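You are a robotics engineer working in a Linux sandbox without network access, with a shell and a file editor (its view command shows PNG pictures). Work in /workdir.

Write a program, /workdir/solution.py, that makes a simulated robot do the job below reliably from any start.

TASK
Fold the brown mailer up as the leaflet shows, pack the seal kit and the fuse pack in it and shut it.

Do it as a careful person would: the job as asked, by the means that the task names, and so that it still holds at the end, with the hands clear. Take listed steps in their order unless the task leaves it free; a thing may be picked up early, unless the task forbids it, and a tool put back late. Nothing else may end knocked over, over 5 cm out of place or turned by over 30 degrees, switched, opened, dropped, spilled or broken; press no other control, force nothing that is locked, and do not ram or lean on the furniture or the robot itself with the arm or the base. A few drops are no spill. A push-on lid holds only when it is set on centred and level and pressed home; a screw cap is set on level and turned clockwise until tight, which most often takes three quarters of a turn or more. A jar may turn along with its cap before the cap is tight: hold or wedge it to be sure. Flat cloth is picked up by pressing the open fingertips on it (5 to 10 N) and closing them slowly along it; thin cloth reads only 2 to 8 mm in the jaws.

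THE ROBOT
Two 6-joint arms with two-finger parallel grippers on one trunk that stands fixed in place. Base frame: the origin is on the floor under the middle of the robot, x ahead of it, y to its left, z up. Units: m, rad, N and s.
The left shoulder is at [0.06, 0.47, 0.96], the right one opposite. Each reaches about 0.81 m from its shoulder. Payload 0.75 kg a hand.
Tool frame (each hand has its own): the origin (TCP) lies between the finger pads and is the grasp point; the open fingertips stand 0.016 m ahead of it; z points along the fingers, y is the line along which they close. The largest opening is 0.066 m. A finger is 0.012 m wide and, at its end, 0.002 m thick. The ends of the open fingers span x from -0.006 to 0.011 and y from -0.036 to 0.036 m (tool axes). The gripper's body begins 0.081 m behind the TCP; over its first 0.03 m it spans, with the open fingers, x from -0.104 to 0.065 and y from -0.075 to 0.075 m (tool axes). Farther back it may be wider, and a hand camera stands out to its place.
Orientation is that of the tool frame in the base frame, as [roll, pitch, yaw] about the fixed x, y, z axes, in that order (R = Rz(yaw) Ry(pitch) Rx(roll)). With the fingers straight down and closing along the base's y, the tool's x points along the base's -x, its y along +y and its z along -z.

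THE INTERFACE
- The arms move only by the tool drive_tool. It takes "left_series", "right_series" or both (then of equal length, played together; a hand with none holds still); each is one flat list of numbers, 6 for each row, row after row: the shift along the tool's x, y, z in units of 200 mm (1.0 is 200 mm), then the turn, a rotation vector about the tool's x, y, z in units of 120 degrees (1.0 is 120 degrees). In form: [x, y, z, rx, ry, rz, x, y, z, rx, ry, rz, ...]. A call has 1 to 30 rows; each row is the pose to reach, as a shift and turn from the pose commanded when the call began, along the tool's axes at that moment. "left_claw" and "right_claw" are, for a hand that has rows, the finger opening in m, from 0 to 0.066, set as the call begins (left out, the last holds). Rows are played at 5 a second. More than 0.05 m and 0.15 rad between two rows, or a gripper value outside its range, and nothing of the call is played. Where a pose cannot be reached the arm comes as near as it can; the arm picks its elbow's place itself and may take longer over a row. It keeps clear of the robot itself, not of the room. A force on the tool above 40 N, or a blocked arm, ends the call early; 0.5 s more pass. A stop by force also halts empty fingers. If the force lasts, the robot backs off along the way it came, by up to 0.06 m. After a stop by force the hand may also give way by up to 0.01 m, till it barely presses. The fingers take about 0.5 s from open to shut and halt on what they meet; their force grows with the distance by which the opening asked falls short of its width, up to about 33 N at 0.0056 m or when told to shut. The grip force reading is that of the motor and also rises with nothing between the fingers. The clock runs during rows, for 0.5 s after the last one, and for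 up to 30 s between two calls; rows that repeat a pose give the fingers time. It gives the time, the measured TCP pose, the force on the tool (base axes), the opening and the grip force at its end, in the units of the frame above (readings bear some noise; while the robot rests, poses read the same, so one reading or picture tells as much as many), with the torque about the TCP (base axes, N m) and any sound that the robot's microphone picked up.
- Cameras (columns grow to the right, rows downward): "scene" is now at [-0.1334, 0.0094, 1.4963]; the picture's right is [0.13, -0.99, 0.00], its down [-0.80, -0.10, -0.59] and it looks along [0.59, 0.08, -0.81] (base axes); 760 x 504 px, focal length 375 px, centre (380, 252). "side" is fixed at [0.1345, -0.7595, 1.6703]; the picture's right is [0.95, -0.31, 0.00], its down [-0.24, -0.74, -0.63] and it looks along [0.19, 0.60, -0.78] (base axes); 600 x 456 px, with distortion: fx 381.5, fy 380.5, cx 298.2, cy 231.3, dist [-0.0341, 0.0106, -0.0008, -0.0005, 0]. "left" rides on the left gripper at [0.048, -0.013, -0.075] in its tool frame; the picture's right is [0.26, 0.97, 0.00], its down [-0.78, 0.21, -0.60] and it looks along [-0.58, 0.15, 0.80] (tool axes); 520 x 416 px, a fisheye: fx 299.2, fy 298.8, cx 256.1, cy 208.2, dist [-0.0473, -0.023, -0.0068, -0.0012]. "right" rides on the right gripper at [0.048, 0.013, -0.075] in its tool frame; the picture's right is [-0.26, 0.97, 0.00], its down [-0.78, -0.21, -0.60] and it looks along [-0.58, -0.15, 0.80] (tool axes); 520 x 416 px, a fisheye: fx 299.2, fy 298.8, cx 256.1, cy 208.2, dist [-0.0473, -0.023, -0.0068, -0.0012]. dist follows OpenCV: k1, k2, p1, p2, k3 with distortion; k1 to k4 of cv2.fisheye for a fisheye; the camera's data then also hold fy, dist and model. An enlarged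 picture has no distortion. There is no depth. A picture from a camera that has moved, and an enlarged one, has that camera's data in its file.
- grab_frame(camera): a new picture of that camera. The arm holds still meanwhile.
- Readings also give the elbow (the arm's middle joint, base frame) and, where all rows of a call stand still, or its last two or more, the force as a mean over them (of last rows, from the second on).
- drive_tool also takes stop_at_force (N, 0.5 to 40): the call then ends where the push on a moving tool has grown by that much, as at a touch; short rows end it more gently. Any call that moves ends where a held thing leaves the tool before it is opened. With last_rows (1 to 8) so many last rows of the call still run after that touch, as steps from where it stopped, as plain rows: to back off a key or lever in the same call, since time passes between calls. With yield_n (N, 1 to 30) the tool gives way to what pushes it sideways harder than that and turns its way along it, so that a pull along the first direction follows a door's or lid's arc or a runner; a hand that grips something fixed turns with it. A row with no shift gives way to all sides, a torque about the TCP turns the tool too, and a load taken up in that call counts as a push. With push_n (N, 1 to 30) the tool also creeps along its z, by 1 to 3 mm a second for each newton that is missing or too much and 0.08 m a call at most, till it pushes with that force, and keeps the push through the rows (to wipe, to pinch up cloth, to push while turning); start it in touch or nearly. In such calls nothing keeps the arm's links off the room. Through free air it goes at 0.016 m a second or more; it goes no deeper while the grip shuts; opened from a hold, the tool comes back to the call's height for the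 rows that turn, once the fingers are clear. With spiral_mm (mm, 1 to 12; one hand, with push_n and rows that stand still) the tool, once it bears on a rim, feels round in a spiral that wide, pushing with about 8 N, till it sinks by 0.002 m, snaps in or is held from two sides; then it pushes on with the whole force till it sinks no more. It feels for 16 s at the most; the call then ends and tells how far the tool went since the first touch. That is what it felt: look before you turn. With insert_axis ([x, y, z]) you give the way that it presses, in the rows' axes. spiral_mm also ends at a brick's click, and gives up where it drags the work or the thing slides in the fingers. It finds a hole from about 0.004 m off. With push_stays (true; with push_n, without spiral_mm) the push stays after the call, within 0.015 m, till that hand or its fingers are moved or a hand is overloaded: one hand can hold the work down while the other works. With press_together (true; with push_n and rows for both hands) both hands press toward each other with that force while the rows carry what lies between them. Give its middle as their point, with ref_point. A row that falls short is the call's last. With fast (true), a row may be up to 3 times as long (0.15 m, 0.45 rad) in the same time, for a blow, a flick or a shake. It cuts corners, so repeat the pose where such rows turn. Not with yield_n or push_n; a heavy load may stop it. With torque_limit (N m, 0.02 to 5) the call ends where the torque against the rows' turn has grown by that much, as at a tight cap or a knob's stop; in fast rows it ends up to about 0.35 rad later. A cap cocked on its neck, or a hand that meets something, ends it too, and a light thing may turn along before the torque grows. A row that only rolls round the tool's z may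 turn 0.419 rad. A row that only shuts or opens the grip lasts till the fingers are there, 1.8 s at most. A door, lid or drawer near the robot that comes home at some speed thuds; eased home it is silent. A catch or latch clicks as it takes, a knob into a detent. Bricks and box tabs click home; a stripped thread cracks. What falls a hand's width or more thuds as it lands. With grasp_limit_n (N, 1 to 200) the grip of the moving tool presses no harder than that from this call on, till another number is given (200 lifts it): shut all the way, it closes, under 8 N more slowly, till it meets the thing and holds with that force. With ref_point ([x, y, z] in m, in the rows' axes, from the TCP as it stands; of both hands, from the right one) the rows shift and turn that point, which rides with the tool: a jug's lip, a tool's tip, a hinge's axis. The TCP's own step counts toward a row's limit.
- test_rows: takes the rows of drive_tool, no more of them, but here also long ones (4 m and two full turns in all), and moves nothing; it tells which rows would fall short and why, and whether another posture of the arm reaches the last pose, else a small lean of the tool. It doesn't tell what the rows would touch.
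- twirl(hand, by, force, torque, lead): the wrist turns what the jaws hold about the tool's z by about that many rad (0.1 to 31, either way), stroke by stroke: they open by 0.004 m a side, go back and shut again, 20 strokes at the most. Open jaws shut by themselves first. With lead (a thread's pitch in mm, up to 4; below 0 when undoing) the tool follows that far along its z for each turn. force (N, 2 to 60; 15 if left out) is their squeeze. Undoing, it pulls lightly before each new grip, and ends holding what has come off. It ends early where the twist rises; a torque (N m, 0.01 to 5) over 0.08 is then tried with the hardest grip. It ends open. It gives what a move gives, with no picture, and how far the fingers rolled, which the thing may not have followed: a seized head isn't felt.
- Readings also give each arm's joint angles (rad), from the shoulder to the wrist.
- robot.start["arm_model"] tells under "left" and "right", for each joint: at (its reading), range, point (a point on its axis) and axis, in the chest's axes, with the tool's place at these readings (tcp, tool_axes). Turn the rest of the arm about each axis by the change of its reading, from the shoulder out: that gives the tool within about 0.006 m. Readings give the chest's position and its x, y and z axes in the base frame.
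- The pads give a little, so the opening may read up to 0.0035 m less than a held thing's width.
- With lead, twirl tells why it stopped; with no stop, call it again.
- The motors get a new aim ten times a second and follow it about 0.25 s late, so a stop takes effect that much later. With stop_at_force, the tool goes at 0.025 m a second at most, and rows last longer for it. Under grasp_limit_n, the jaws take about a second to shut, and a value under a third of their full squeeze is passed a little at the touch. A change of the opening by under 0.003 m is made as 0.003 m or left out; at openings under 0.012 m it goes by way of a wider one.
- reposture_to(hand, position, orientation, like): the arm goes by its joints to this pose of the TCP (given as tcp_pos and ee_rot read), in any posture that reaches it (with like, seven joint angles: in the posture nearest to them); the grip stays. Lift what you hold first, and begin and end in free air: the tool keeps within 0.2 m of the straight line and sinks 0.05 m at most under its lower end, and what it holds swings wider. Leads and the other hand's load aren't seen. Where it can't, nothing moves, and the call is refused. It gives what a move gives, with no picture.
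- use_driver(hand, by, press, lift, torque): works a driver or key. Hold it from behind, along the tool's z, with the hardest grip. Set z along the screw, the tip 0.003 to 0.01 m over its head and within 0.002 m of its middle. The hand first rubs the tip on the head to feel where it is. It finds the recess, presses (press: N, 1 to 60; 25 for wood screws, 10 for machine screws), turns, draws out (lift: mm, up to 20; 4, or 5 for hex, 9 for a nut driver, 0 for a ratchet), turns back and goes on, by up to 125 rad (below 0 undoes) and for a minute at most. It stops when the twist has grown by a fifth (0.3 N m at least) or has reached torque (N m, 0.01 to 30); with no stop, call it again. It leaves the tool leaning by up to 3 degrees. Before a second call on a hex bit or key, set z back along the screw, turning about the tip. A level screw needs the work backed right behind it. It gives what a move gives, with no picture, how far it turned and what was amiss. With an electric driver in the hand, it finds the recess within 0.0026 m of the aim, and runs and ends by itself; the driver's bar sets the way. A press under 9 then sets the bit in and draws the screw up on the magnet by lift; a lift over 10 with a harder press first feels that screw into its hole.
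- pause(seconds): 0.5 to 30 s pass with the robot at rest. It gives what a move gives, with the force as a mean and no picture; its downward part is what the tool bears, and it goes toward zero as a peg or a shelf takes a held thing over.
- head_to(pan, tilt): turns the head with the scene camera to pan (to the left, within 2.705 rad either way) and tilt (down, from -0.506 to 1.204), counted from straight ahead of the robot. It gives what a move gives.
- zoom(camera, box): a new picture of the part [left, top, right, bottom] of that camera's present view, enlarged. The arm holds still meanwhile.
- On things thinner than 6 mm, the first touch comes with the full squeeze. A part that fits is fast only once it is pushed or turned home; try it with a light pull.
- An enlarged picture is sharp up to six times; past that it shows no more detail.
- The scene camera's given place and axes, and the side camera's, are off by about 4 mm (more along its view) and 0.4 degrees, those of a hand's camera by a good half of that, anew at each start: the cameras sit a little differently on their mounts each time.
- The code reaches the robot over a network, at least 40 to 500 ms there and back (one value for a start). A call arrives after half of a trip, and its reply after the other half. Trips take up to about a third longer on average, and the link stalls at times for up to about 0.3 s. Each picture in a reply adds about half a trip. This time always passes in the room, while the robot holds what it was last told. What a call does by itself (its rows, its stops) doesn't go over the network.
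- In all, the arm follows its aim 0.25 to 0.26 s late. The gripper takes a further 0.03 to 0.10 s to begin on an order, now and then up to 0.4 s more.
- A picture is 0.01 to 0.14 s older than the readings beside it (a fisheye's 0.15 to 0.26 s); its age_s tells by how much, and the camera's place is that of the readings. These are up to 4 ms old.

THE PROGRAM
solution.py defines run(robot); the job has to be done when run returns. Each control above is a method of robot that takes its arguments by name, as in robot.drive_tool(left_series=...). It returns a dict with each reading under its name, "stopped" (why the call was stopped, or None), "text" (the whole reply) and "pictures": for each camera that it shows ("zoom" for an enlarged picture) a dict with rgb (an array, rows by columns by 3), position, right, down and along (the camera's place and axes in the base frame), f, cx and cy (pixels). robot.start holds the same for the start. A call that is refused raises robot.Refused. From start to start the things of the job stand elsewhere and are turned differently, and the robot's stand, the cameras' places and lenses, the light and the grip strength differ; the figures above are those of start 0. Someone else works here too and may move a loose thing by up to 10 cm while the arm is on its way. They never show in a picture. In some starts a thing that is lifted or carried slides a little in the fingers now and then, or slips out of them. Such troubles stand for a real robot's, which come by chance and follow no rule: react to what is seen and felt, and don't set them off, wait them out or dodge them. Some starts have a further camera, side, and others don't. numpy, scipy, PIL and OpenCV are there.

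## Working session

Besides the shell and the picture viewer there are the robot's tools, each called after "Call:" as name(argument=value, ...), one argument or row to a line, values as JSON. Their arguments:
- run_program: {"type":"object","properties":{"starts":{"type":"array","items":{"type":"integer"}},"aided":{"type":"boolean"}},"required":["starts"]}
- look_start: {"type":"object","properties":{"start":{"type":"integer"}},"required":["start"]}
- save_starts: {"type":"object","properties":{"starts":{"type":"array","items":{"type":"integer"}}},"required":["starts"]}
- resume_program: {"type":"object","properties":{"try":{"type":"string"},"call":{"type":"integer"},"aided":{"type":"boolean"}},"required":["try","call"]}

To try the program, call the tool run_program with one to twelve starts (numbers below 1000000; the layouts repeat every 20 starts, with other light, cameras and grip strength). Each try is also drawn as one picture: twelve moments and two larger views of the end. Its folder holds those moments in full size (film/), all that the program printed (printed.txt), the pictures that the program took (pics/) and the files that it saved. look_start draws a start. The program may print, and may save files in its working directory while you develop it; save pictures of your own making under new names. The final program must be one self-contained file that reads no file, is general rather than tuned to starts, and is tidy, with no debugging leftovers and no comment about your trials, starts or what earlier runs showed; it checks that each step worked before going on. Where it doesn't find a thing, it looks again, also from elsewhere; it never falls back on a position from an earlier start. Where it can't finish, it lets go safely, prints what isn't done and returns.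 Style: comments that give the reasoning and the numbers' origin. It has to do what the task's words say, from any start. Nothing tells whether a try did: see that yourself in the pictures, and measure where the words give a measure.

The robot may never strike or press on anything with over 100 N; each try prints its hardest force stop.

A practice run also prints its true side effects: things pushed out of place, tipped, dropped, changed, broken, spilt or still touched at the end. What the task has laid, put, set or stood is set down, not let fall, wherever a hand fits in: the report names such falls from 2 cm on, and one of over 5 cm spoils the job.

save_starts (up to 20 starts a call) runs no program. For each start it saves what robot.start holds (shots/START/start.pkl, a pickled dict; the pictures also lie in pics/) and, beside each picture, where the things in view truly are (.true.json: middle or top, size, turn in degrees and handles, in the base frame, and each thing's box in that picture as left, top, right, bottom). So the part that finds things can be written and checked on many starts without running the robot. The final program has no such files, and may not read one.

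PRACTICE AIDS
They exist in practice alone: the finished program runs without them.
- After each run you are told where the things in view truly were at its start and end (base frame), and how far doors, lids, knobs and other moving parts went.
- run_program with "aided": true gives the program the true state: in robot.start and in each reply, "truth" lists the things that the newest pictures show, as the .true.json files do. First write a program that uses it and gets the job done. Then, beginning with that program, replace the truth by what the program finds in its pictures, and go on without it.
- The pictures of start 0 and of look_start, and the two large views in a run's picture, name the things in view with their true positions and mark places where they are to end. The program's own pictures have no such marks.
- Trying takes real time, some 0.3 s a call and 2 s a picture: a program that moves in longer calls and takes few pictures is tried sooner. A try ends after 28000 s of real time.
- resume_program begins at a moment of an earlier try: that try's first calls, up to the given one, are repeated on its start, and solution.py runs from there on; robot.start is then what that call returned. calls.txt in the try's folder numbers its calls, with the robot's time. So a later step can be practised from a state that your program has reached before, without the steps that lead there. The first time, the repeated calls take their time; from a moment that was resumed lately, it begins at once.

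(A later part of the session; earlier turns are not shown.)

```bash
cd /workdir && sed -n 1,330p src/f_job.py
```

```text
# ---------------------------------------------------------------------------------------------
# The job
# ---------------------------------------------------------------------------------------------
# Hand poses are written for the left hand in the mailer's frame and mirrored for the right.
# In DOWN the jaws close along v and the gripper's bulky side faces the lid. That side faces the
# robot in TURNED, outward in ACROSS and inward in ALONG.
TURNED, ACROSS, ALONG, ASKEW = (rot(Z, angle) @ DOWN for angle in (180, 90, -90, -150))
WAY = {'back': 1, 'front': -1}
FACING = {'back': TURNED, 'front': DOWN}
WALLS = [{'back': (0, 100), 'lid': (-50, 20)}, {'front': (0, 100)}]
HOLD = 17
LEVEL = {'seal kit': THICK, 'fuse pack': THICK + CARTONS['seal kit'][2]}
TRIES = 4
# The blank is longer than the room between the leaflet and the place where both arms reach all
# round it, so its back wall is raised at a nearer place first.
FIRST_PLACE = {'x': 298.0, 'y': 0.0, 'yaw': 0.0}
WORK_PLACE = {'x': 410.0, 'y': 0.0, 'yaw': 0.0}
# Where a hand has room to turn, and where it is out of the picture.
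BESIDE, AWAY = np.array([380, 320, TABLE + 165]), np.array([330, 520, TABLE + 220])


def outward(angle, A):
    """The attitude A with the hand's body leaning out to its own side."""
    return rot(X, -angle) @ A


def nearward(angle, A):
    """The attitude A with the hand's body leaning toward the robot."""
    return rot(Y, -angle) @ A


def ears(hand):
    return ['%s %s ear' % (hand, wall) for wall in WAY]


def mirrored(hand, p, A):
    mirror = np.diag([1, SIDE[hand], 1])
    return mirror @ p, mirror @ A @ mirror


def bearing(hand, p):
    return np.degrees(np.arctan2(*(p - shoulder(hand))[1::-1]))


def beside(hand, waypoint):
    """The pose beside the mailer with the wrist about as at a waypoint."""
    p = BESIDE * [1, SIDE[hand], 1]
    return p, rot(Z, bearing(hand, p) - bearing(hand, waypoint[0])) @ waypoint[1]


def within_reach(hand, p, R):
    """R, leant toward the shoulder as far as is needed to reach p with the elbow well bent."""
    across = unit(np.cross(p - shoulder(hand), Z))
    for lean in range(0, 60, 2):
        leant = rot(across, lean) @ R
        if np.linalg.norm(p - HAND * leant[:, 2] - shoulder(hand)) < 575:
            break
    return leant


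def on_lid(lean, along, v, inward=0):
    """A point that rides with the lid, which leans so far from upright toward shut."""
    return nearward(lean, np.array([-inward, v, along])) + [WALL + 1, 0, HEIGHT + THICK / 2]


class Job:
    def __init__(self, robot):
        self.robot = robot
        self.arms = Arms(robot)
        self.sight = Sight(robot, self.arms)
        self.state = {}
        self.locked = []

    def achieve(self, is_done, do, *what):
        """Look, and do a step till it is seen to be done. Tells whether it was."""
        pans = [0.0, 0.25, -0.25]
        for tries_left in range(TRIES, -1, -1):
            try:
                self.stand_back()
                self.sight.face(pans[0])
                if is_done(*what):
                    return True
                if tries_left:
                    do(*what)
            except (Failed, self.robot.Refused) as trouble:
                print('Trouble:', trouble)
                if isinstance(trouble, Unseen):
                    pans.append(pans.pop(0))
                self.let_go()
        return False

    def let_go(self):
        """Take off all force and draw the hands out, the one that holds the mailer down last."""
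        for arm in sorted(self.arms.arm.values(), key=lambda arm: arm.force[2] <= -HOLD):
            hand = arm.hand
            for move in (lambda: self.go(hand, arm.pose()),
                         lambda: arm.width < 0.8 or self.arms.grip([hand], min(arm.width + 22, OPEN), grasp_limit_n=200),
                         lambda: self.go(hand, *self.withdraw(hand, back=50), speed=60),
                         lambda: self.go(hand, *self.withdraw(hand, up=max(0, BESIDE[2] - 40 - arm.pose()[0][2]))),
                         lambda: self.leave([hand])):
                with suppress(Failed, self.robot.Refused):
                    move()

    def look(self, *loose):
        self.state = self.sight.mailer(self.state, loose)

    def expect(self, hand, folds):
        self.state.update({hand + ' ' + name: angle for name, angle in folds.items()})

    def is_at(self, place):
        return all(abs(self.state[key] - place[key]) < most for key, most in zip(POSE, (15, 15, 5)))

    # ----- Getting about

    def at(self, hand, point, A, shift=0, force=(0, 0, 0), state=None):
        """A waypoint; the middle between the fingertips is shifted from the point along the jaws."""
        state, mirror = state or self.state, np.diag([1, SIDE[hand], 1])
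        F = rot(Z, state['yaw']) @ mirror
        return F @ (point + A[:, 1] * shift) + [state['x'], state['y'], TABLE], F @ A @ mirror, F @ force

    def tip(self, hand, shift=0):
        """Where the point of such a waypoint has got to."""
        p, R = self.arms[hand].pose()
        p = p - R[:, 1] * shift * SIDE[hand] - [self.state['x'], self.state['y'], TABLE]
        return p @ rot(Z, self.state['yaw']) * [1, SIDE[hand], 1]

    def go(self, hand, *path, claw=None, **options):
        """Move one hand. If the other one holds the mailer down, it braces against the push."""
        paths, holder = {hand: path}, self.arms[OTHER[hand]]
        if holder.force[2] <= -HOLD:
            paths[holder.hand] = [(*holder.aim(), (*way, 0 * Z)[2] * [-0.7, -0.7, 0] - HOLD * Z) for way in path]
        self.arms.move(paths, claws=None if claw is None else {hand: claw}, **options)

    def both(self, path, hands=SIDE, claw=None, **options):
        """Move the hands together; path gives a hand's waypoints."""
        self.arms.move({hand: path(hand) for hand in hands}, claws=None if claw is None else dict.fromkeys(hands, claw), **options)

    def enter(self, path, hands=SIDE, claw=OPEN):
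        self.both(lambda hand: [beside(hand, path(hand)[0]), *path(hand)], hands, claw, swing=[0, 1], speed=200)

    def withdraw(self, hand, back=0, up=0):
        """Waypoints that draw back along the fingers, then go up."""
        p, R = self.arms[hand].aim()
        p = p - back * R[:, 2]
        return [(p + min(up, 3) * Z, R), (p + up * Z, R)]

    def leave(self, hands=SIDE, back=0, up=0):
        def path(hand):
            out = self.withdraw(hand, back, up)
            return [*out, beside(hand, out[-1])]

        self.both(path, hands, swing=[2], speed=200)

    def stand_back(self, hands=SIDE):
        self.both(lambda hand: [mirrored(hand, AWAY, DOWN)], hands, swing=[0], speed=280)
        if not self.arms.commands_known:
            for hand in SIDE:
                self.arms.reposture(hand, *mirrored(hand, AWAY, DOWN))
            self.arms.commands_known = True

    def pinch(self, hands, what):
        self.arms.grip(hands, 0)
        if not all(0.8 < self.arms[hand].width < 5 for hand in hands):
            raise Failed('the jaws missed the ' + what)

    def hold_down(self, hand, u, v, A):
        """Press the floor on the table with the shut fingertips."""
        p, R, _ = self.at(hand, (u, v, THICK + 2), A)
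        R = within_reach(hand, p, R)
        self.enter(lambda _: [(p + 90 * Z, R), (p + 6 * Z, R)], [hand], 0)
        self.go(hand, (p + Z, R), (p, R, -HOLD * Z), speed=12)

    # ----- Getting ready

    def is_calibrated(self):
        return bool(self.state)

    def calibrate(self):
        """Show each hand's camera the flat blank, with the wrist in all the ways the job needs."""
        tour = (((290, 90, 100), DOWN), ((380, 150, 90), ALONG), ((470, 110, 110), ASKEW),
                ((470, 200, 100), outward(40, rot(Z, -120) @ DOWN)), ((320, 190, 80), outward(48, rot(Z, 20) @ DOWN)),
                ((340, 170, 150), nearward(50, outward(95, ACROSS))), ((380, 30, 140), outward(50, ACROSS)))
        view, pose = self.sight.blank()
        sightings, aside = [Sighting(view)], np.clip(on_table(85 * X, pose)[1] / 2, -60, 60)
        for hand in SIDE:
            for point, A in tour:
                p, R = mirrored(hand, point, A)
                p = p + [0, aside, TABLE]
                self.go(hand, (p, within_reach(hand, p, R)), swing=[0], claw=OPEN, speed=220)
                sightings.append(self.sight.from_hand(hand))
            self.stand_back([hand])
        if abs(self.sight.blank()[1] - pose).max() > 1:
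            raise Failed('the blank was moved')
        pose, errors = adjust(sightings, pose)
        self.sight.twist = errors[None][0]
        for hand in SIDE:
            self.arms[hand].offset, self.arms[hand].shift = errors[hand][1:]
        self.state = dict(zip(FIRST_PLACE, pose), **dict.fromkeys(list(PANELS)[1:], 0.0))

    def holds(self, hand, name):
        return abs(self.arms[hand].width + 1 - CARTONS[name][1]) < 5

    def carry(self, name, pose, target, level=0):
        """Take a carton across its width and set it down at (x, y, yaw), on a level above the table."""
        hand = 'left' if pose[1] > 0 else 'right'
        p, q = on_table(8 * Z, pose), on_table((8 + level) * Z, target)
        # Of the two ways to hold it, take the one with the gripper's bulky side away from the
        # leaflet and the lid, if the wrist turns that far.
        turn = min((a for a in pose[2] % 180 + 180 * np.arange(-2, 2) if abs(a - bearing(hand, p)) < 160),
                   key=lambda a: cos(a + 40 * SIDE[hand]))
        end = target[2] % 180 - 180 * (turn < 0)
        R = within_reach(hand, p, rot(Z, turn - end) @ within_reach(hand, q, rot(Z, end) @ DOWN))
        S = rot(Z, end - turn) @ R
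        self.go(hand, (p + 150 * Z, R), (p + 100 * Z, R), swing=[0], claw=OPEN, speed=200)
        moved = self.sight.find(name) - pose
        if np.hypot(*moved[:2]) > 10 or abs(sin(moved[2])) > 0.15:
            raise Failed('the %s has been moved' % name)
        self.go(hand, (p + 20 * Z, R), (p, R), speed=60)
        self.arms.grip([hand], 0, grasp_limit_n=10)
        self.tell('gripped')
        if not self.holds(hand, name):
            raise Failed('the jaws missed the ' + name)
        high = (HEIGHT + 28 if level else 16) * Z
        try:
            self.go(hand, (p + 8 * Z, R), (p + high, R), (q + high - level * Z + bool(level) * 220 * SIDE[hand] * Y, S),
                    (q + high - level * Z, S), (q + 8 * Z, S), speed=100, laden=True)
        except Failed:
            if self.holds(hand, name):
                self.go(hand, *self.withdraw(hand, up=(p + high - self.arms[hand].aim()[0])[2]), (p + high, R), (p, R), speed=60)
            raise
        self.go(hand, (q, S, -2 * Z), speed=12)
        self.tell('set')
        self.arms.grip([hand], self.arms[hand].width + 9, grasp_limit_n=200)
        self.leave([hand], up=90 - level)

    def margin(self, side):
        return max(325, side * self.state['y'] + 255)

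    def is_aside(self, name):
        pose = self.sight.find(name)
        side = np.sign(pose[1])
        return (side * carton_body(CARTONS[name], pose)[:, 1]).min() > self.margin(side) - 5

    def clear_away(self, name):
        pose = self.sight.find(name)
        side = np.sign(pose[1])
        self.carry(name, pose, (420, side * (self.margin(side) + 70), 90))

    def is_placed(self):
        self.state.update(zip(POSE, self.sight.blank()[1]))
        return self.is_at(FIRST_PLACE)

    def slide_blank(self):
        """Clamp the flat blank between two fingertips at the ends of its back ears, and slide it."""
        def clamp(hand, t, gap, height, squeeze=0, load=0):
            state = {key: self.state[key] + t * (FIRST_PLACE[key] - self.state[key]) for key in FIRST_PLACE}
            p, _, force = self.at(hand, (78, 150 + gap, table[hand] + height), DOWN, force=(0, -squeeze, -load), state=state)
            R = rot(Z, state['yaw'] / 2) @ mirrored(hand, p, outward(8, DOWN))[1]
            R = within_reach(hand, p - SIDE[hand] * R[:, 1] * OPEN / 2, R)
            return p - SIDE[hand] * R[:, 1] * OPEN / 2, R, force

        table = dict.fromkeys(SIDE, 0)
        self.enter(lambda h: [clamp(h, 0, 10, 80), clamp(h, 0, 9, 6)])
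        self.both(lambda h: [clamp(h, 0, 8, -1, 0, 5)], speed=12)
        table = {hand: self.tip(hand, -OPEN / 2)[2] for hand in SIDE}
        self.both(lambda h: [clamp(h, 0, 8, 0, 0, 1), clamp(h, 0, 0, 0, 3, 1), clamp(h, 0, 0, 0, 7, 1), clamp(h, 0, 0, 0, 7, 3)], speed=12)
        self.both(lambda h: [clamp(h, t, -0.5, 7, 7) for t in steps(0, 1, 0.34)], speed=44)
        self.both(lambda h: [clamp(h, 1, 0, 5, 3), clamp(h, 1, 10, 5), clamp(h, 1, 12, 50)], speed=60)
        self.leave()

    # ----- The back and front walls

    def pry(self, hand, A, finger, u, hinge, radius, angle, dwell=0):
        """Lift a flat flap by friction: push on its edge toward its crease and rise along its arc."""
        edge, shift = np.array([u, hinge + radius, 0.0]), -finger * OPEN / 2

        def to(point, inward=0, down=0):
            return self.at(hand, point, A, shift, (0, -inward, -down))

        self.enter(lambda _: [to(edge + [0, 7, 70]), to(edge + [0, 7, 5])], [hand])
        self.go(hand, to(edge + [0, 6, -1], 0, 5), speed=12)
        edge[2] = self.tip(hand, shift)[2]
        self.tell('  z %.1f' % edge[2])
        self.go(hand, to(edge + 6 * Y, 0, 1), to(edge, 1, 1), to(edge, 4, 1), to(edge, 8, 1), to(edge, 8, 4), speed=10)
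        self.tell('  met %s' % (self.tip(hand, shift) - edge).round(1))
        edge = self.tip(hand, shift)
        arc = [to(edge + radius * np.array([0, cos(a) - 1, sin(a)]), 8 * cos(a)) for a in steps(0, angle, 230 / radius)]
        self.go(hand, *[to(edge + z * Z, 8) for z in (0, 0.3, 0.6, 1, 2)], *arc[1:], speed=21, dwell=dwell)
        self.go(hand, to(edge + [0, 15, radius * sin(angle)]), speed=45)
        self.tell('pried')
        return edge[2]

    def on_ear(self, hand, wall, angle, width=THICK, push=0, out=25, state=None):
        """Jaws round an ear, one fingertip behind the card, with its wall at an angle."""
        way = WAY[wall]
        tilt = np.interp(angle, [14, 30, 105, 148, 175], [42, 30, -14, -28, -44])
        rise = np.interp(angle, [14, 50, 75, 105, 148, 175], [8, 36, 38, 36, 28, 22])
        fold = rot(Y, -way * angle)
        A = fold @ rot(Z, -way * rise) @ outward(90 - tilt, FACING[wall])
        point = fold @ [way * 45, END + out * cos(tilt), out * sin(tilt) - THICK / 2]
        return self.at(hand, point + [way * WALL, 0, THICK / 2], A, way * width / 2, fold[:, 2] * push, state)

    def lift_wall(self, wall, hand='left'):
        way = WAY[wall]

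        def ramp(u, v, w):
            return self.at(hand, (way * u, v, w), outward(48, FACING[wall]), way * 20)

        self.hold_down(OTHER[hand], 3 * way, -38, outward(10, DOWN if wall == 'back' else TURNED))
        low = self.pry(hand, outward(10, FACING[wall]), -way, way * 80, END, 55, 46) + 7
        self.go(hand, ramp(94, 175, 30), ramp(94, 160, low), claw=40, swing=[0])
        self.go(hand, ramp(94, 140, low), ramp(98, 124, 14), self.on_ear(hand, wall, 0, 40), speed=35)
        self.go(hand, self.on_ear(hand, wall, 0, 14), claw=14)
        self.go(hand, self.on_ear(hand, wall, 0))
        self.pinch([hand], 'ear')
        self.go(hand, *[self.on_ear(hand, wall, a, push=spring(wall, a) / 32 + 4 * (way * a > 65)) for a in steps(14, 98, 12)], speed=60, dwell=10)
        self.tell('lifted')
        self.go(hand, self.on_ear(hand, wall, 84, push=1), speed=60)
        self.state.update({wall: 81, 'lid': -19})
        self.leave([OTHER[hand]], up=90)
        self.is_raised(wall)

    def is_raised(self, wall):
        self.look(*WALLS, *[{'%s %s ear' % (hand, wall): (-30, 40)} for hand in SIDE])
        return self.state[wall] > 68 and self.is_at(WORK_PLACE)

    def raise_wall(self, wall):
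        hands = list(SIDE)
        if self.state[wall] < 30:
            self.lift_wall(wall, hands.pop(0))
```

```bash
cd /workdir && sed -n 331,620p src/f_job.py
```

```text
        now = self.state[wall]

        def turn(*stages, speed=60):
            self.both(lambda h: [(*self.on_ear(h, wall, angle, state=WORK_PLACE)[:2], -down * Z) for angle, down in stages], speed=speed)

        self.enter(lambda h: [self.on_ear(h, wall, now, out=out) for out in (90, 25)], hands, 50)
        self.pinch(hands, 'ear')
        self.tell('both')
        turn((84, 0))
        self.state.update(WORK_PLACE)
        self.tell('carried')
        turn((96, 1), (108, 2), (120, 3), (130, 4))
        turn((145, 7), (160, 11), speed=30)
        self.tell('pushed')
        self.arms.wait(12)
        self.tell('over')
        turn((140, 3), (126, 2), (112, 1), (98, 0), (84, 0))
        self.arms.grip(SIDE, 24)
        self.both(lambda h: [self.on_ear(h, wall, 84, out=85, state=WORK_PLACE)])
        self.leave()

    # ----- The side walls

    def look_at_side(self, hand):
        self.look(*([] if self.locked else WALLS), {hand + ' outer': (0, 92), hand + ' inner': (0, 140)}, *[{ear: (-20, 130)} for ear in ears(hand)])

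    def ears_in(self, hand):
        return min(self.state[ear] for ear in ears(hand)) > 50

    def fold_ears(self, hand, last, dwell):
        """Push each ear round from outside with the shut fingertips."""
        self.enter(lambda _: [self.at(hand, (0, 200, 60), outward(54, DOWN))], [hand], 0)
        for wall, way in WAY.items():
            A = outward(54, rot(Z, 13 - 7 * way) @ DOWN)
            ear, tilt = '%s %s ear' % (hand, wall), rot(Y, way * (90 - self.state[wall]))

            def behind(angle, r=30, push=0):
                along, normal = tilt @ [-way * sin(angle), cos(angle), 0], tilt @ [-way * cos(angle), -sin(angle), 0]
                point = [way * WALL, END, 0] + tilt @ Z * 28 + r * along - np.interp(angle, [0, 90], [8, 3]) * normal
                return self.at(hand, point, rot(Z, way * np.interp(angle, [110, 160], [0, 14])) @ A, force=normal * push)

            first = min(self.state[ear], 0) - 15
            self.go(hand, self.at(hand, (0, 200, 60), A), self.at(hand, (way * 90, 170, 32), A), speed=180)
            self.go(hand, behind(first, 66), behind(first, 38),
                    *[behind(a, 30, spring(ear, max(a, 0)) / 30) for a in steps(first, last, 15)[1:]], speed=50, dwell=dwell)
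            self.tell('ear')
            self.go(hand, behind(90, 30, 0.5), behind(70, 45), behind(50, 75), self.at(hand, (0, 200, 60), A))
            self.state.update({ear: 0.6 * last, wall: 90 if self.locked else 70})
        self.leave([hand])
        self.look_at_side(hand)
        if not self.ears_in(hand):
            raise Failed('the %s ears did not stay in' % hand)

    def lift_side(self, hand):
        def to(v, z, lean):
            return self.at(hand, (0, v, z), nearward(max(0, 16 - lean / 2), outward(lean, DOWN)), -20)

        low = self.pry(hand, outward(10, DOWN), 1, 0, 164, 65, 40, dwell=5) + 6
        self.go(hand, to(245, 25, 48), to(238, low, 48), claw=40, swing=[0])
        self.go(hand, to(210, low, 48), to(195, 20, 48), speed=40)
        self.go(hand, *[to(SIDE_WALL + r * cos(a), r * sin(a), lean) for a, r, lean in
                        ((25, 88, 45), (45, 84, 34), (65, 84, 25), (82, 84, 18), (97, 84, 12))], speed=80, dwell=10)
        self.go(hand, to(125, 84, 15), to(160, 110, 25), to(200, 120, 25), to(250, 90, 25))
        self.expect(hand, {'outer': 88 if self.locked else 46, 'top': 5, 'inner': 12})
        self.look_at_side(hand)
        if self.state[hand + ' outer'] < 25:
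            raise Failed('the %s side wall did not come up' % hand)

    def over_side(self, hand, v, z, lean, width, push=0, down=0):
        """Open jaws astride the side wall, the inner fingertip at (v, z)."""
        clear = np.interp(lean, [20, 60], [7, 0])  # of the lid
        return self.at(hand, (-1 - clear, v, z), outward(lean, nearward(4 + clear, DOWN)), width / 2, (0, -push, -down))

    def sweep(self, hand):
        def to(v, z, lean, *force):
            return self.over_side(hand, v, z, lean, 40, *force)

        if self.state[hand + ' top'] + self.state[hand + ' inner'] < 60:
            self.go(hand, to(205, 50, 33), claw=40)
            self.go(hand, to(150, 57, 33), to(120, 78, 33, 1), to(100, 86, 33, 1.5), speed=70)
            self.go(hand, to(80, 88, 33, 1.5), to(68, 80, 33, 1.5, 1.5), to(69, 67, 40, 1, 2.5), speed=35)
        else:
            self.go(hand, to(160, 70, 45), claw=40)
            self.go(hand, to(115, 72, 45), to(75, 76, 45, 1.5), to(69, 67, 40, 1, 1), speed=35)
        if not self.locked:
            self.go(hand, to(75, 67, 40, 0, 2.5), speed=35)
        self.tell('held %s' % self.tip(hand, 20).round(1))

    def square(self, hand):
        self.go(hand, *self.withdraw(hand, up=30), self.at(hand, (0, 110, 90), outward(15, ASKEW)))
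        for wall, v, lean in (('front', 80, 15), ('back', 117, 48)):
            way, ear, now = WAY[wall], self.state['%s %s ear' % (hand, wall)] * (v > END), self.state[wall]

            def to(angle, back=0, pull=0, down=0):
                tilt = rot(Y, way * (90 - angle)) @ rot(Z, way * ear)
                A = rot(Y, -way * (5 + (90 - angle) / 4)) @ tilt @ outward(lean, ALONG)
                point = [way * WALL, END, THICK / 2] + tilt @ [0, v - END, 44] - back * A[:, 2]
                return self.at(hand, point, A, force=(-way * pull, 0, -down))

            self.go(hand, to(now, 50), to(now), swing=[0], claw=30, speed=150)
            self.pinch([hand], wall + ' wall')
            self.go(hand, to(now, 0, 0, 12), to(85, 0, 1, 12), speed=25, dwell=2)
            self.tell('pulled')
            if wall == 'front':
                self.go(hand, to(88, 0, 1))
                self.arms.grip([hand], 30)
                self.go(hand, to(88, 45))

    def roll_in(self, hand):
        def to(*where):
            return self.over_side(hand, *where)

        helper = OTHER[hand]
        self.arms.grip([hand], 32)
        self.go(hand, to(86.5, 71, 66, 32, 3, 3), to(86.5, 64, 66, 32, 3, 8), speed=15)
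        self.tell('down %s' % self.tip(hand, 16).round(1))
        self.go(hand, to(86.5, 62, 66, 32, 4, 13), speed=15, dwell=30)
        self.tell('bent %s' % self.tip(hand, 16).round(1))
        self.go(hand, to(84, 64, 60, 32, 1, 3), to(72, 60, 35, 32, 0, 2), to(70, 48, 15, 32, 0, 2), speed=30)
        self.tell('over %s' % self.tip(hand, 16).round(1))
        if self.arms[helper].width > 0.8:
            self.go(helper, self.arms[helper].aim())
            self.arms.grip([helper], 30)
            self.leave([helper], back=60, up=60)
        else:
            self.go(helper, *self.withdraw(helper, up=20), *[self.at(helper, (0, v, 88), outward(14, ASKEW)) for v in (70, 160)])
            self.leave([helper])
        self.go(hand, to(69, 32, -9, 32, 0, 2), to(69, 20, -9, 32, 0, 1), speed=30)
        self.tell('low')
        self.arms.grip([hand], 0)
        self.tell('pinched')
        self.arms.grip([hand], 0, grasp_limit_n=5)
        p, R = self.arms[hand].pose()[0], self.arms[hand].aim()[1]
        self.go(hand, (p, R), (p - 2 * Z, R, -6 * Z), (p - 4 * Z, R, -12 * Z), speed=10, dwell=2)
        self.go(hand, (p - 4 * Z, R))
        self.tell('dragged')
        self.arms.grip([hand], OPEN, grasp_limit_n=200)
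        self.leave([hand], up=90)

    def is_locked(self, hand):
        if self.arms.clicks < 2:
            self.look_at_side(hand)
            return False
        self.state.update(front=90, back=90)
        self.expect(hand, {'outer': 90, 'top': 81, 'inner': 98, 'front ear': 90, 'back ear': 90})
        self.look({'lid': (-50, 20)}, {hand + ' outer': (0, 92)})
        self.arms.clicks = 0
        if self.state[hand + ' outer'] > 80:
            self.locked.append(hand)
        return hand in self.locked

    def fold_side(self, hand):
        holder = OTHER[hand]
        self.hold_down(holder, -5, 35, nearward(4, outward(14, ASKEW)))
        if self.state[hand + ' outer'] < 25:
            if not self.ears_in(hand):
                self.fold_ears(hand, *((150, 20) if self.locked else (128, 5)))
            self.lift_side(hand)
        else:
            self.enter(lambda _: [self.over_side(hand, 230, 80, 33, 40)], [hand], 40)
        self.sweep(hand)
        if not self.locked:
            self.square(holder)
        self.roll_in(hand)

    # ----- Packing and shutting

    def in_box(self, name):
        pose = [self.state[key] for key in POSE]
        front_wall = on_table(corners((-WALL - 3, -100, 0), (4 - WALL, 100, HEIGHT + 4)), pose)
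        return self.sight.carton(name, pose, LEVEL[name], [front_wall]) is not None

    def is_packed(self, name):
        self.look()
        return self.in_box(name)

    def pack(self, name):
        middle = self.at('left', (2, 0, 0), DOWN)[0]
        self.carry(name, self.sight.find(name), (*middle[:2], self.state['yaw'] + 90), LEVEL[name])

    def on_wing(self, hand, lid, wing, slant, splay, out=0, push=0, shut=0):
        fold = nearward(lid, rot(Z, wing))
        A = fold @ outward(slant, nearward(-splay, ALONG))
        point = on_lid(lid, 83, WING) + fold @ (38 * Y) - out * A[:, 2]
        return self.at(hand, point, A, force=-push * fold[:, 0] - nearward(lid, shut * X))

    def fold_wings(self):
        lid = self.state['lid'] + self.state['back'] - 90
        self.enter(lambda h: [self.on_wing(h, lid, 0, 35, min(lid + 12, 0), out) for out in (50, 0)], claw=36)
        self.both(lambda h: [self.on_wing(h, max(lid, -18), 0, 25, -6)], speed=60)
        self.pinch(SIDE, 'wing')
        fold = [(-8, 0, 8, -4)] + [(5, a, 3, a / 6.5, 0, spring('left wing', a) / 38, 0.5) for a in steps(20, 96, 20)]
        lower = [(a, 96, 2, 15, 0, 2.4, 1) for a in steps(15, 55, 10)] + [(54, 89, 2, 5, 0, 0, 0.5)]
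        self.both(lambda h: [self.on_wing(h, *way) for way in fold + lower], speed=50)
        self.state.update({'lid': 52, 'left wing': 88, 'right wing': 88})
        self.tell('in')

    def leave_wing(self, hand):
        self.arms.grip([hand], 26)
        p, R, _ = self.on_wing(hand, 54, 89, 2, 5, 40)
        self.go(hand, (p, R), speed=60)
        self.go(hand, (p + [0, 110 * SIDE[hand], 10], nearward(-20, R)), speed=90)

    def tuck_in(self, hand='left'):
        holder = OTHER[hand]

        def gripping(lid, tuck, out=0, lead=0):
            A = nearward(lid + tuck + lead, rot(Z, -tuck / 15) @ outward(100, ACROSS))
            return self.at(hand, on_lid(lid, LID, 71 + out) + nearward(lid + tuck, 26 * Z), A)

        def pushing(lid, tuck, off=0, push=0):
            point = on_lid(lid, LID, 5) + nearward(lid + tuck, (4 + off, 0, 36))
            return self.at(hand, point, nearward(36, outward(14, rot(Z, 45) @ DOWN)), force=nearward(78, -push * Z))

        def atop(lid, up=0, push=0):
            return self.at(holder, on_lid(lid, 48, 10, -4 - up), outward(32, DOWN), force=nearward(lid, -push * X))

        def on_hinge(up=0, push=0):
            return self.at(holder, (WALL + 4, -8, HEIGHT + 6 + up), outward(32, DOWN), force=-push * Z)

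        def together(*stages, dwell=0):
            self.arms.move({hand: [pushing(lid - 2, tuck, 0, push) for lid, tuck, push, _ in stages],
                            holder: [atop(lid, 0, press) for lid, _, _, press in stages]}, speed=25, dwell=dwell)

        self.leave_wing(hand)
        self.go(hand, self.at(hand, (-40, 200, 130), outward(40, DOWN)), swing=[0], claw=40, speed=150)
        self.look({'lid': (47, 57), 'tuck': (-4, 4)})
        self.go(hand, gripping(53, 0, 90), gripping(53, 0), swing=[0], speed=150)
        self.pinch([hand], 'tuck flap')
        self.leave_wing(holder)
        self.go(holder, self.at(holder, (30, 160, 160), outward(35, DOWN)), on_hinge(60), on_hinge(10), swing=[0], claw=0, speed=150)
        self.go(holder, on_hinge(0, 8), speed=15)
        self.tell('held')
        self.go(hand, *[gripping(46, a, 0, min(a / 4, 10)) for a in steps(10, 102, 18)], speed=60, dwell=25)
        self.tell('over')
        self.go(hand, gripping(44, 80), gripping(43, 58), speed=60)
        self.go(holder, on_hinge(15), atop(43, 14), atop(43), speed=50)
        self.arms.grip([hand], 20)
        self.go(hand, gripping(43, 58, 60), speed=60)
        self.tell('rest')
        self.enter(lambda _: [pushing(43, 55, 50), pushing(43, 55, 8)], [hand], 0)
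        together((43, 58, 0, 1), (44, 72, 1, 1.5), (45, 86, 2, 2), (46, 100, 2.6, 2.5), (47, 112, 3, 3), (48, 125, 3.4, 3.5), dwell=10)
        self.tell('pushed')
        together((56, 124, 3, 5), (63, 120, 3, 6.5), (70, 112, 2.5, 7), (72, 106, 1, 7), dwell=3)
        self.tell('entered')
        self.go(hand, pushing(65, 85, 20), speed=40)
        self.tell('let')
        self.go(holder, atop(80, 0, 6), atop(89, 0, 8), speed=15, dwell=10)
        self.tell('down')
        self.state.update(lid=90, tuck=89)
        self.leave(up=50)

    def press_lid(self, hand='left'):
        def top(lid, up=0, push=0):
            return self.at(hand, on_lid(lid, 98, 10, -2 - up), outward(15, ACROSS), force=-push * Z)

        self.enter(lambda _: [top(62, 35)], [hand], 0)
        self.go(hand, top(70, 3), top(80, 0, 2), top(90, 0, 3), top(90, 0, 6), speed=30, dwell=10)
        self.leave([hand], up=60)

    def is_shut(self):
        showing = self.in_box('fuse pack')
        self.look({'lid': (-45, 60 if showing else 92), 'tuck': (-5, 100)}, *[{hand + ' wing': (-10, 25)} for hand in SIDE])
        return not showing and min(self.state[name] for name in ('lid', 'tuck', 'left wing', 'right wing')) > 80

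    def shut(self):
        if self.state['lid'] > 5:
            raise SystemExit
        self.fold_wings()
        self.tuck_in()


def plan(job):
    return [('find the blank', job.is_calibrated, job.calibrate),
            *[('lay the %s aside' % name, job.is_aside, job.clear_away, name) for name in CARTONS],
            ('lay the blank straight', job.is_placed, job.slide_blank),
            *[('raise the %s wall' % wall, job.is_raised, job.raise_wall, wall) for wall in WAY],
            *[('fold the %s ears and side wall' % hand, job.is_locked, job.fold_side, hand) for hand in SIDE],
            *[('pack the ' + name, job.is_packed, job.pack, name) for name in CARTONS],
            ('shut the lid', job.is_shut, job.shut)]


def run(robot):
    job = Job(robot)
    left = plan(job)
    while left and job.achieve(*left[0][1:]):
        left.pop(0)
    print('Not done: ' + '; '.join(step[0] for step in left) if left else 'The mailer is folded, packed and shut.')
```

```bash
cd /workdir && cat over.py real.py sm.sh ed.py; ls runs | tail -12; cat tmp/v.py tmp/w.py
```

```text
# ---- dev overlay: truth instead of vision
LONG={'front':'front wall','back':'back wall','lid':'lid','tuck':'tuck flap'}
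for s_ in SIDE:
    for a_,b_ in(('front ear',)*2,('back ear',)*2,('wing','lid wing'),('outer','outer wall'),('top','wall top'),('inner','inner wall')): LONG[s_+' '+a_]=s_+' '+b_
TR={}; LAST={}
def remember(r):
    TR.update({t['name'].replace('brown mailer ',''):t for t in r.get('truth',[])}); LAST['n']=LAST.get('n',-1)+1; LAST['t']=r.get('time',LAST.get('t'))
    if r.get('pictures'): LAST['pic']=list(r['pictures'].values())[0]; LAST['seen']=[t['name'] for t in r.get('truth',[])]
    if r.get('stopped'): print('STOP',LAST['n'],r['stopped'][:90])
    for k in r:
        if 'reach' in k or 'body' in k or 'sound' in k or 'heard' in k: print('  >',LAST['n'],k,str(r[k])[:100])
    return r
class Spy:
    def __init__(s,robot): s.r=robot; s.start=remember(robot.start); s.Refused=robot.Refused
    def __getattr__(s,n): return lambda **k:(snapshot(),remember(getattr(s.r,n)(**k)))[1]
def true_state():
    m=TR['brown mailer']; psi=m['yaw']+90
    if 'left outer wall' in TR and 'right outer wall' in TR:
        d=np.array(TR['left outer wall']['pivot'])-TR['right outer wall']['pivot']; psi+=np.clip(np.degrees(np.arctan2(-d[0],d[1]))-psi,-.5,.5)
    return dict(x=m['centre'][0]*1000,y=m['centre'][1]*1000,yaw=psi,**{n:TR.get(l,{}).get('now',89. if n in('back','front') and TR.get('left outer wall',{}).get('now',0)>80 else 0.) for n,l in LONG.items()})
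def brief(st): return '%.0f %.0f %.1f | '%(st['x'],st['y'],st['yaw'])+' '.join('%s=%.0f'%(''.join(w[0] for w in n.split()) if ' ' in n else n,st[n]) for n in LONG if abs(st[n]-LAST.get('st',{}).get(n,0))>1.5)
def tell(s,tag,*more):
    st=true_state(); print(LAST['n'],'%.0fs'%LAST['t'],tag,brief(st),'tilt %s'%TR['brown mailer']['tilt'] if TR['brown mailer']['tilt'] else '','w',*[round(s.arms[h].width) for h in SIDE],'e',*[round(np.linalg.norm(s.arms[h].pose()[0]-s.arms[h].aim()[0])) for h in SIDE],*more)
    LAST['st']={n:st[n] if abs(st[n]-LAST.get('st',{}).get(n,0))>1.5 else LAST.get('st',{}).get(n,0) for n in LONG}
FIX=[0,0,0,0,0]; SHOTS=[]
def fix(x,y,yaw):
    p=rot(Z,FIX[4])@[x-FIX[0],y-FIX[1],0]; return p[0]+FIX[2],p[1]+FIX[3],yaw+FIX[4]
def fixed_state():
    st=true_state(); st['x'],st['y'],st['yaw']=fix(st['x'],st['y'],st['yaw']); return st
def true_item(n): return np.array(fix(TR[n]['centre'][0]*1000,TR[n]['centre'][1]*1000,TR[n]['yaw']))
import sys
def short(n): return ''.join(w[0] for w in n.split()) if ' ' in n else n
def caller():
    f=sys._getframe(2)
    while f.f_code.co_name in('look','look_at_side','find','in_box','mailer','carton','zoom','blank'): f=f.f_back
    return f.f_code.co_name
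def wrap(name):
    def deco(f): old=getattr(Sight,name); f.__code__=f.__code__.replace(co_name=name); setattr(Sight,name+'0',old); setattr(Sight,name,f)
    return deco
ARGS={}
@wrap('zoom')
def _(s,pts,hidden=()):
    v=s.zoom0(pts,hidden); p=dict(LAST['pic']); p['rgb']=cv2.imencode('.png',p['rgb'])[1]
    SHOTS.append(dict(tag=sys._getframe(1).f_code.co_name+' '+caller(),n=LAST['n'],pic=p,arms={h:dict(a.__dict__) for h,a in s.arms.arm.items()},twist=s.twist,state=fixed_state(),seen=LAST['seen'],hidden=hidden,args=ARGS.get('a'),items={n:true_item(n) for n in CARTONS if n in TR})); return v
@wrap('mailer')
def _(s,expected,loose,*a):
    ARGS['a']=(dict(expected),loose,*a)
    if not REAL: tell(LAST['job'],caller()); return fixed_state()
    try: return s.mailer0(expected,loose,*a)
    finally:
        st,T=s.debug.state,fixed_state(); d=np.array([st[k]-T[k] for k in POSE])
        tell(LAST['job'],caller(),'q%.2f'%s.debug.agreement(),*([d.round(1)] if abs(d).max()>1.6 else []),*['%s~%.0f(%.0f)'%(short(k),st[k],T[k]) for g in loose for k in g if abs(st[k]-T[k])>5])
@wrap('carton')
def _(s,n,*a):
    ARGS['a']=(n,*a); p=s.carton0(n,*a); d=None if p is None else ((p-true_item(n)+90)%180-90).round(1)
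    inb=np.hypot(*(true_item(n)[:2]-a[0][:2]))<60
    if (d is None and inb) or (d is not None and (abs(d).max()>2.5 or s.debug[2]<.8 or s.debug[3]<.17)): print(LAST['n'],'  see',n,caller(),d,'%.2f %.2f'%s.debug[2:],true_item(n).round())
    return p
cal0=Job.calibrate
def calibrate(s):
    cal0(s); st=true_state(); FIX[:]=st['x'],st['y'],s.state['x'],s.state['y'],s.state['yaw']-st['yaw']; print('cal',np.round(FIX,1),*[(s.arms[h].offset*1000).round() for h in SIDE])
Job.tell=tell; Job.calibrate=calibrate; REAL=False

def trace(j,shift=-33):
    go=j.go
    def go2(hand,*a,**k):
        go(hand,*a,**k); e=j.arms[hand].pose()[0]-j.arms[hand].aim()[0]; print('   ',LAST['n'],hand,j.tip(hand,shift).round(1),'e',e.round(1),brief(true_state()))
    j.go=go2
Job.trace=trace
np.set_printoptions(suppress=True)

LOG={}
import pickle
def snapshot():
    j=LAST.get('job')
    if j: LOG[LAST['n']]=pickle.dumps((LAST['n'],{h:a.__dict__ for h,a in j.arms.arm.items()},{k:v for k,v in j.sight.__dict__.items() if k not in('robot','arms','whole','debug','pan')},{k:v for k,v in j.__dict__.items() if k not in('robot','arms','sight','go','look')},FIX,TR))
def restore(j,z):
    n,A,S,J,F,T=pickle.loads(z); LAST['n']+=n; FIX[:]=F; TR.update({**T,**TR}); j.sight.__dict__.update(S); j.__dict__.update(J)
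    j.arms.commands_known=True
    for h in A: j.arms[h].__dict__.update(A[h])
"""real.py [stay=RUN:n] stmts|file.py ... : build solution.py for an aided run (prints go to log.txt)"""
import sys,glob,pickle
src=''.join(open(f).read() for f in sorted(glob.glob('src/*.py')))+open('over.py').read()
stay=[a[5:].split(':') for a in sys.argv if a.startswith('stay=')]; sys.argv=[a for a in sys.argv if not a.startswith('stay=')]
if stay:
    D=glob.glob(f'runs/{stay[0][0]}*')[0]; L=pickle.load(open(D+'/log.pkl','rb')); n=int(stay[0][1]); z=pickle.loads(L[n]); y=pickle.loads(L[n-1])
    for h in z[1]: z[1][h].update({k:y[1][h][k] for k in('command','goal','force','sense')})
    src+='\nSTAY=%r\n'%pickle.dumps(z)
else: src+='\nSTAY=None\n'
src+='''
import pickle,builtins,traceback
REAL=True; OUT=open('log.txt','w')
def print(*a): builtins.print(*a,file=OUT,flush=True)
def run(robot):
    j=Job(Spy(robot)); LAST['job']=j
    if STAY: restore(j,STAY)
    def side(): j.robot.zoom(camera='side',box=[190,100,400,260])
    def todo(a=0,b=99):
        for step in plan(j)[a:b]:
            print('#',LAST['n'],step[0])
            if not j.achieve(*step[1:]): print('GAVE UP'); return
        print('ALL DONE')
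    try:
'''+''.join('        %s\n'%a for x in sys.argv[1:] for a in (open(x).read().splitlines() if x.endswith('.py') else [x]))+'''    except Failed as e: print('FAILED',e); j.tell('failed')
    except SystemExit: print('EXIT')
    except Exception: print(traceback.format_exc()[-600:])
    finally: LAST['st']={}; j.tell('end',[(TR[n]['centre'],TR[n]['yaw']) for n in CARTONS]); pickle.dump(LOG,open('log.pkl','wb')); pickle.dump(SHOTS,open('shots.pkl','wb'))
'''
open('solution.py','w').write(src)
#!/bin/bash
# sm.sh [pattern]: short summary of the newest run
cd /workdir; date; N=$(ls runs | sort -V | tail -1 | cut -d_ -f1)
for D in runs/${N}_*; do echo "== $D"; grep -E "Trouble|GAVE|ALL DONE|EXIT|Error${1:+|$1}" $D/log.txt | sed 's/ [0-9]*s / /' | cut -c1-130 | head -${2:-14}; done
"""helpers for editing the sources"""
import glob,re
def sub(old,new,count=1):
    F=[f for f in glob.glob('/workdir/src/*.py') if old in open(f).read()]
    assert len(F)==1,(old,F); s=open(F[0]).read(); assert count!=1 or s.count(old)==1,('many',old); open(F[0],'w').write(s.replace(old,new))
def put(new,name=None):
    """replace a def by name (first def in new), keeping its place"""
    new=new.strip('\n')+'\n'; m=re.search(r'^( *)def (\w+)',new,re.M); ind,name=m[1],name or m[2]
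    pat=re.compile(r'^%sdef %s\(.*?\n(?=\n*(?: {0,%d}\S|\Z))'%(ind,name,len(ind)),re.M|re.S)
    F=[f for f in glob.glob('/workdir/src/*.py') if pat.search(open(f).read())]; assert len(F)==1,(name,F)
    s=open(F[0]).read(); assert len(pat.findall(s))==1,name; open(F[0],'w').write(pat.sub(lambda _:new,s))
077_start13
077_start2
077_start5
077_start7
080_start1
080_start10
080_start13
080_start15
080_start16
080_start17
080_start2
080_start5
import sys; sys.path.insert(0,'/workdir')
from att import *
import pickle,time
from mont import mont
def load(pats):
    out=[]
    for p in pats:
        for f in sorted(glob.glob('/workdir/runs/%s/shots.pkl'%p)):
            for i,s in enumerate(pickle.load(open(f,'rb'))):
                if s['pic']['rgb'].ndim<3: s['pic']['rgb']=cv2.imdecode(s['pic']['rgb'],1)
                s['id']='%s:%d %s'%(f.split('/')[-2].replace('start',''),i,s['tag']); out.append(s)
    return out
def arms_of(s):
    A={}
    for h in SIDE: a=Arm.__new__(Arm); a.__dict__.update(s['arms'][h]); A[h]=a
    return A
def view_of(s,hidden=()): return View(s['pic'],[DECK,*[b for a in arms_of(s).values() for b in arm_bodies(a)],*hidden],s['twist'])
def draw(s,v,st):
    im=s['pic']['rgb'][:,:,::-1].copy(); im[np.isnan(v.grey)]//=2; P,vis=edges_from(v.frame[0],st)
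    for p in v.project(P[vis,0]): cv2.circle(im,tuple((p*16).round().astype(int).tolist()),14,(0,0,255),-1,cv2.LINE_AA,4)
    return im
if __name__=='__main__':
    S=load(['073_start9','076_start3']); S=[S[i] for i in(12,13,-3,-2)]; I=[]
    for s in S:
        v=view_of(s); g=np.log(v.grey+20); gx,gy=cv2.Sobel(g,-1,1,0)/8,cv2.Sobel(g,-1,0,1)/8
        t=time.time(); [edges_from(v.frame[0],s['state']) for _ in range(100)]; print((time.time()-t)*10,'ms',len(EDGES))
        I+=[draw(s,v,s['state'])[:,130:680],cv2.cvtColor(np.clip(np.nan_to_num(np.hypot(gx,gy))/0.05*255,0,255).astype(np.uint8),cv2.COLOR_GRAY2BGR)[:,130:680]]
    mont([i.copy() for i in I],'tmp/a.png',4,480,['']*8)
"""w.py RUNGLOBS TAGREGEX [ids to draw]: redo the mailer looks offline"""
from v import *
S=[s for s in load(sys.argv[1].split(',')) if s['tag'].startswith('mailer') and re.search(sys.argv[2],s['id'])]
I=[];L=[]
for s in S:
    T=s['state']; g=Sight.__new__(Sight); g.zoom=lambda p,h=():view_of(s,h); t=time.time(); e,loose=s['args'][:2]
    try: g.mailer(e,loose); ok=''
    except Failed: ok='FAILED'
    st=g.debug.state; keys=[k for d in loose for k in d]
    print('%-22s %.0fs q%.2f'%(s['id'].replace('mailer ',''),time.time()-t,g.debug.agreement()),np.round([st[k]-T[k] for k in POSE],1),' '.join('%s=%.0f(%.0f)'%(''.join(x[0] for x in k.split()) if ' ' in k else k,st[k],T[k]) for k in keys if abs(st[k]-T[k])>3),ok,flush=True)
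    if s['id'].split()[0] in sys.argv[3:]: I.append(draw(s,g.debug.view,st)); L.append(s['id'])
if I: mont(I,'/workdir/tmp/a.png',min(2,len(I)),760,L)
```

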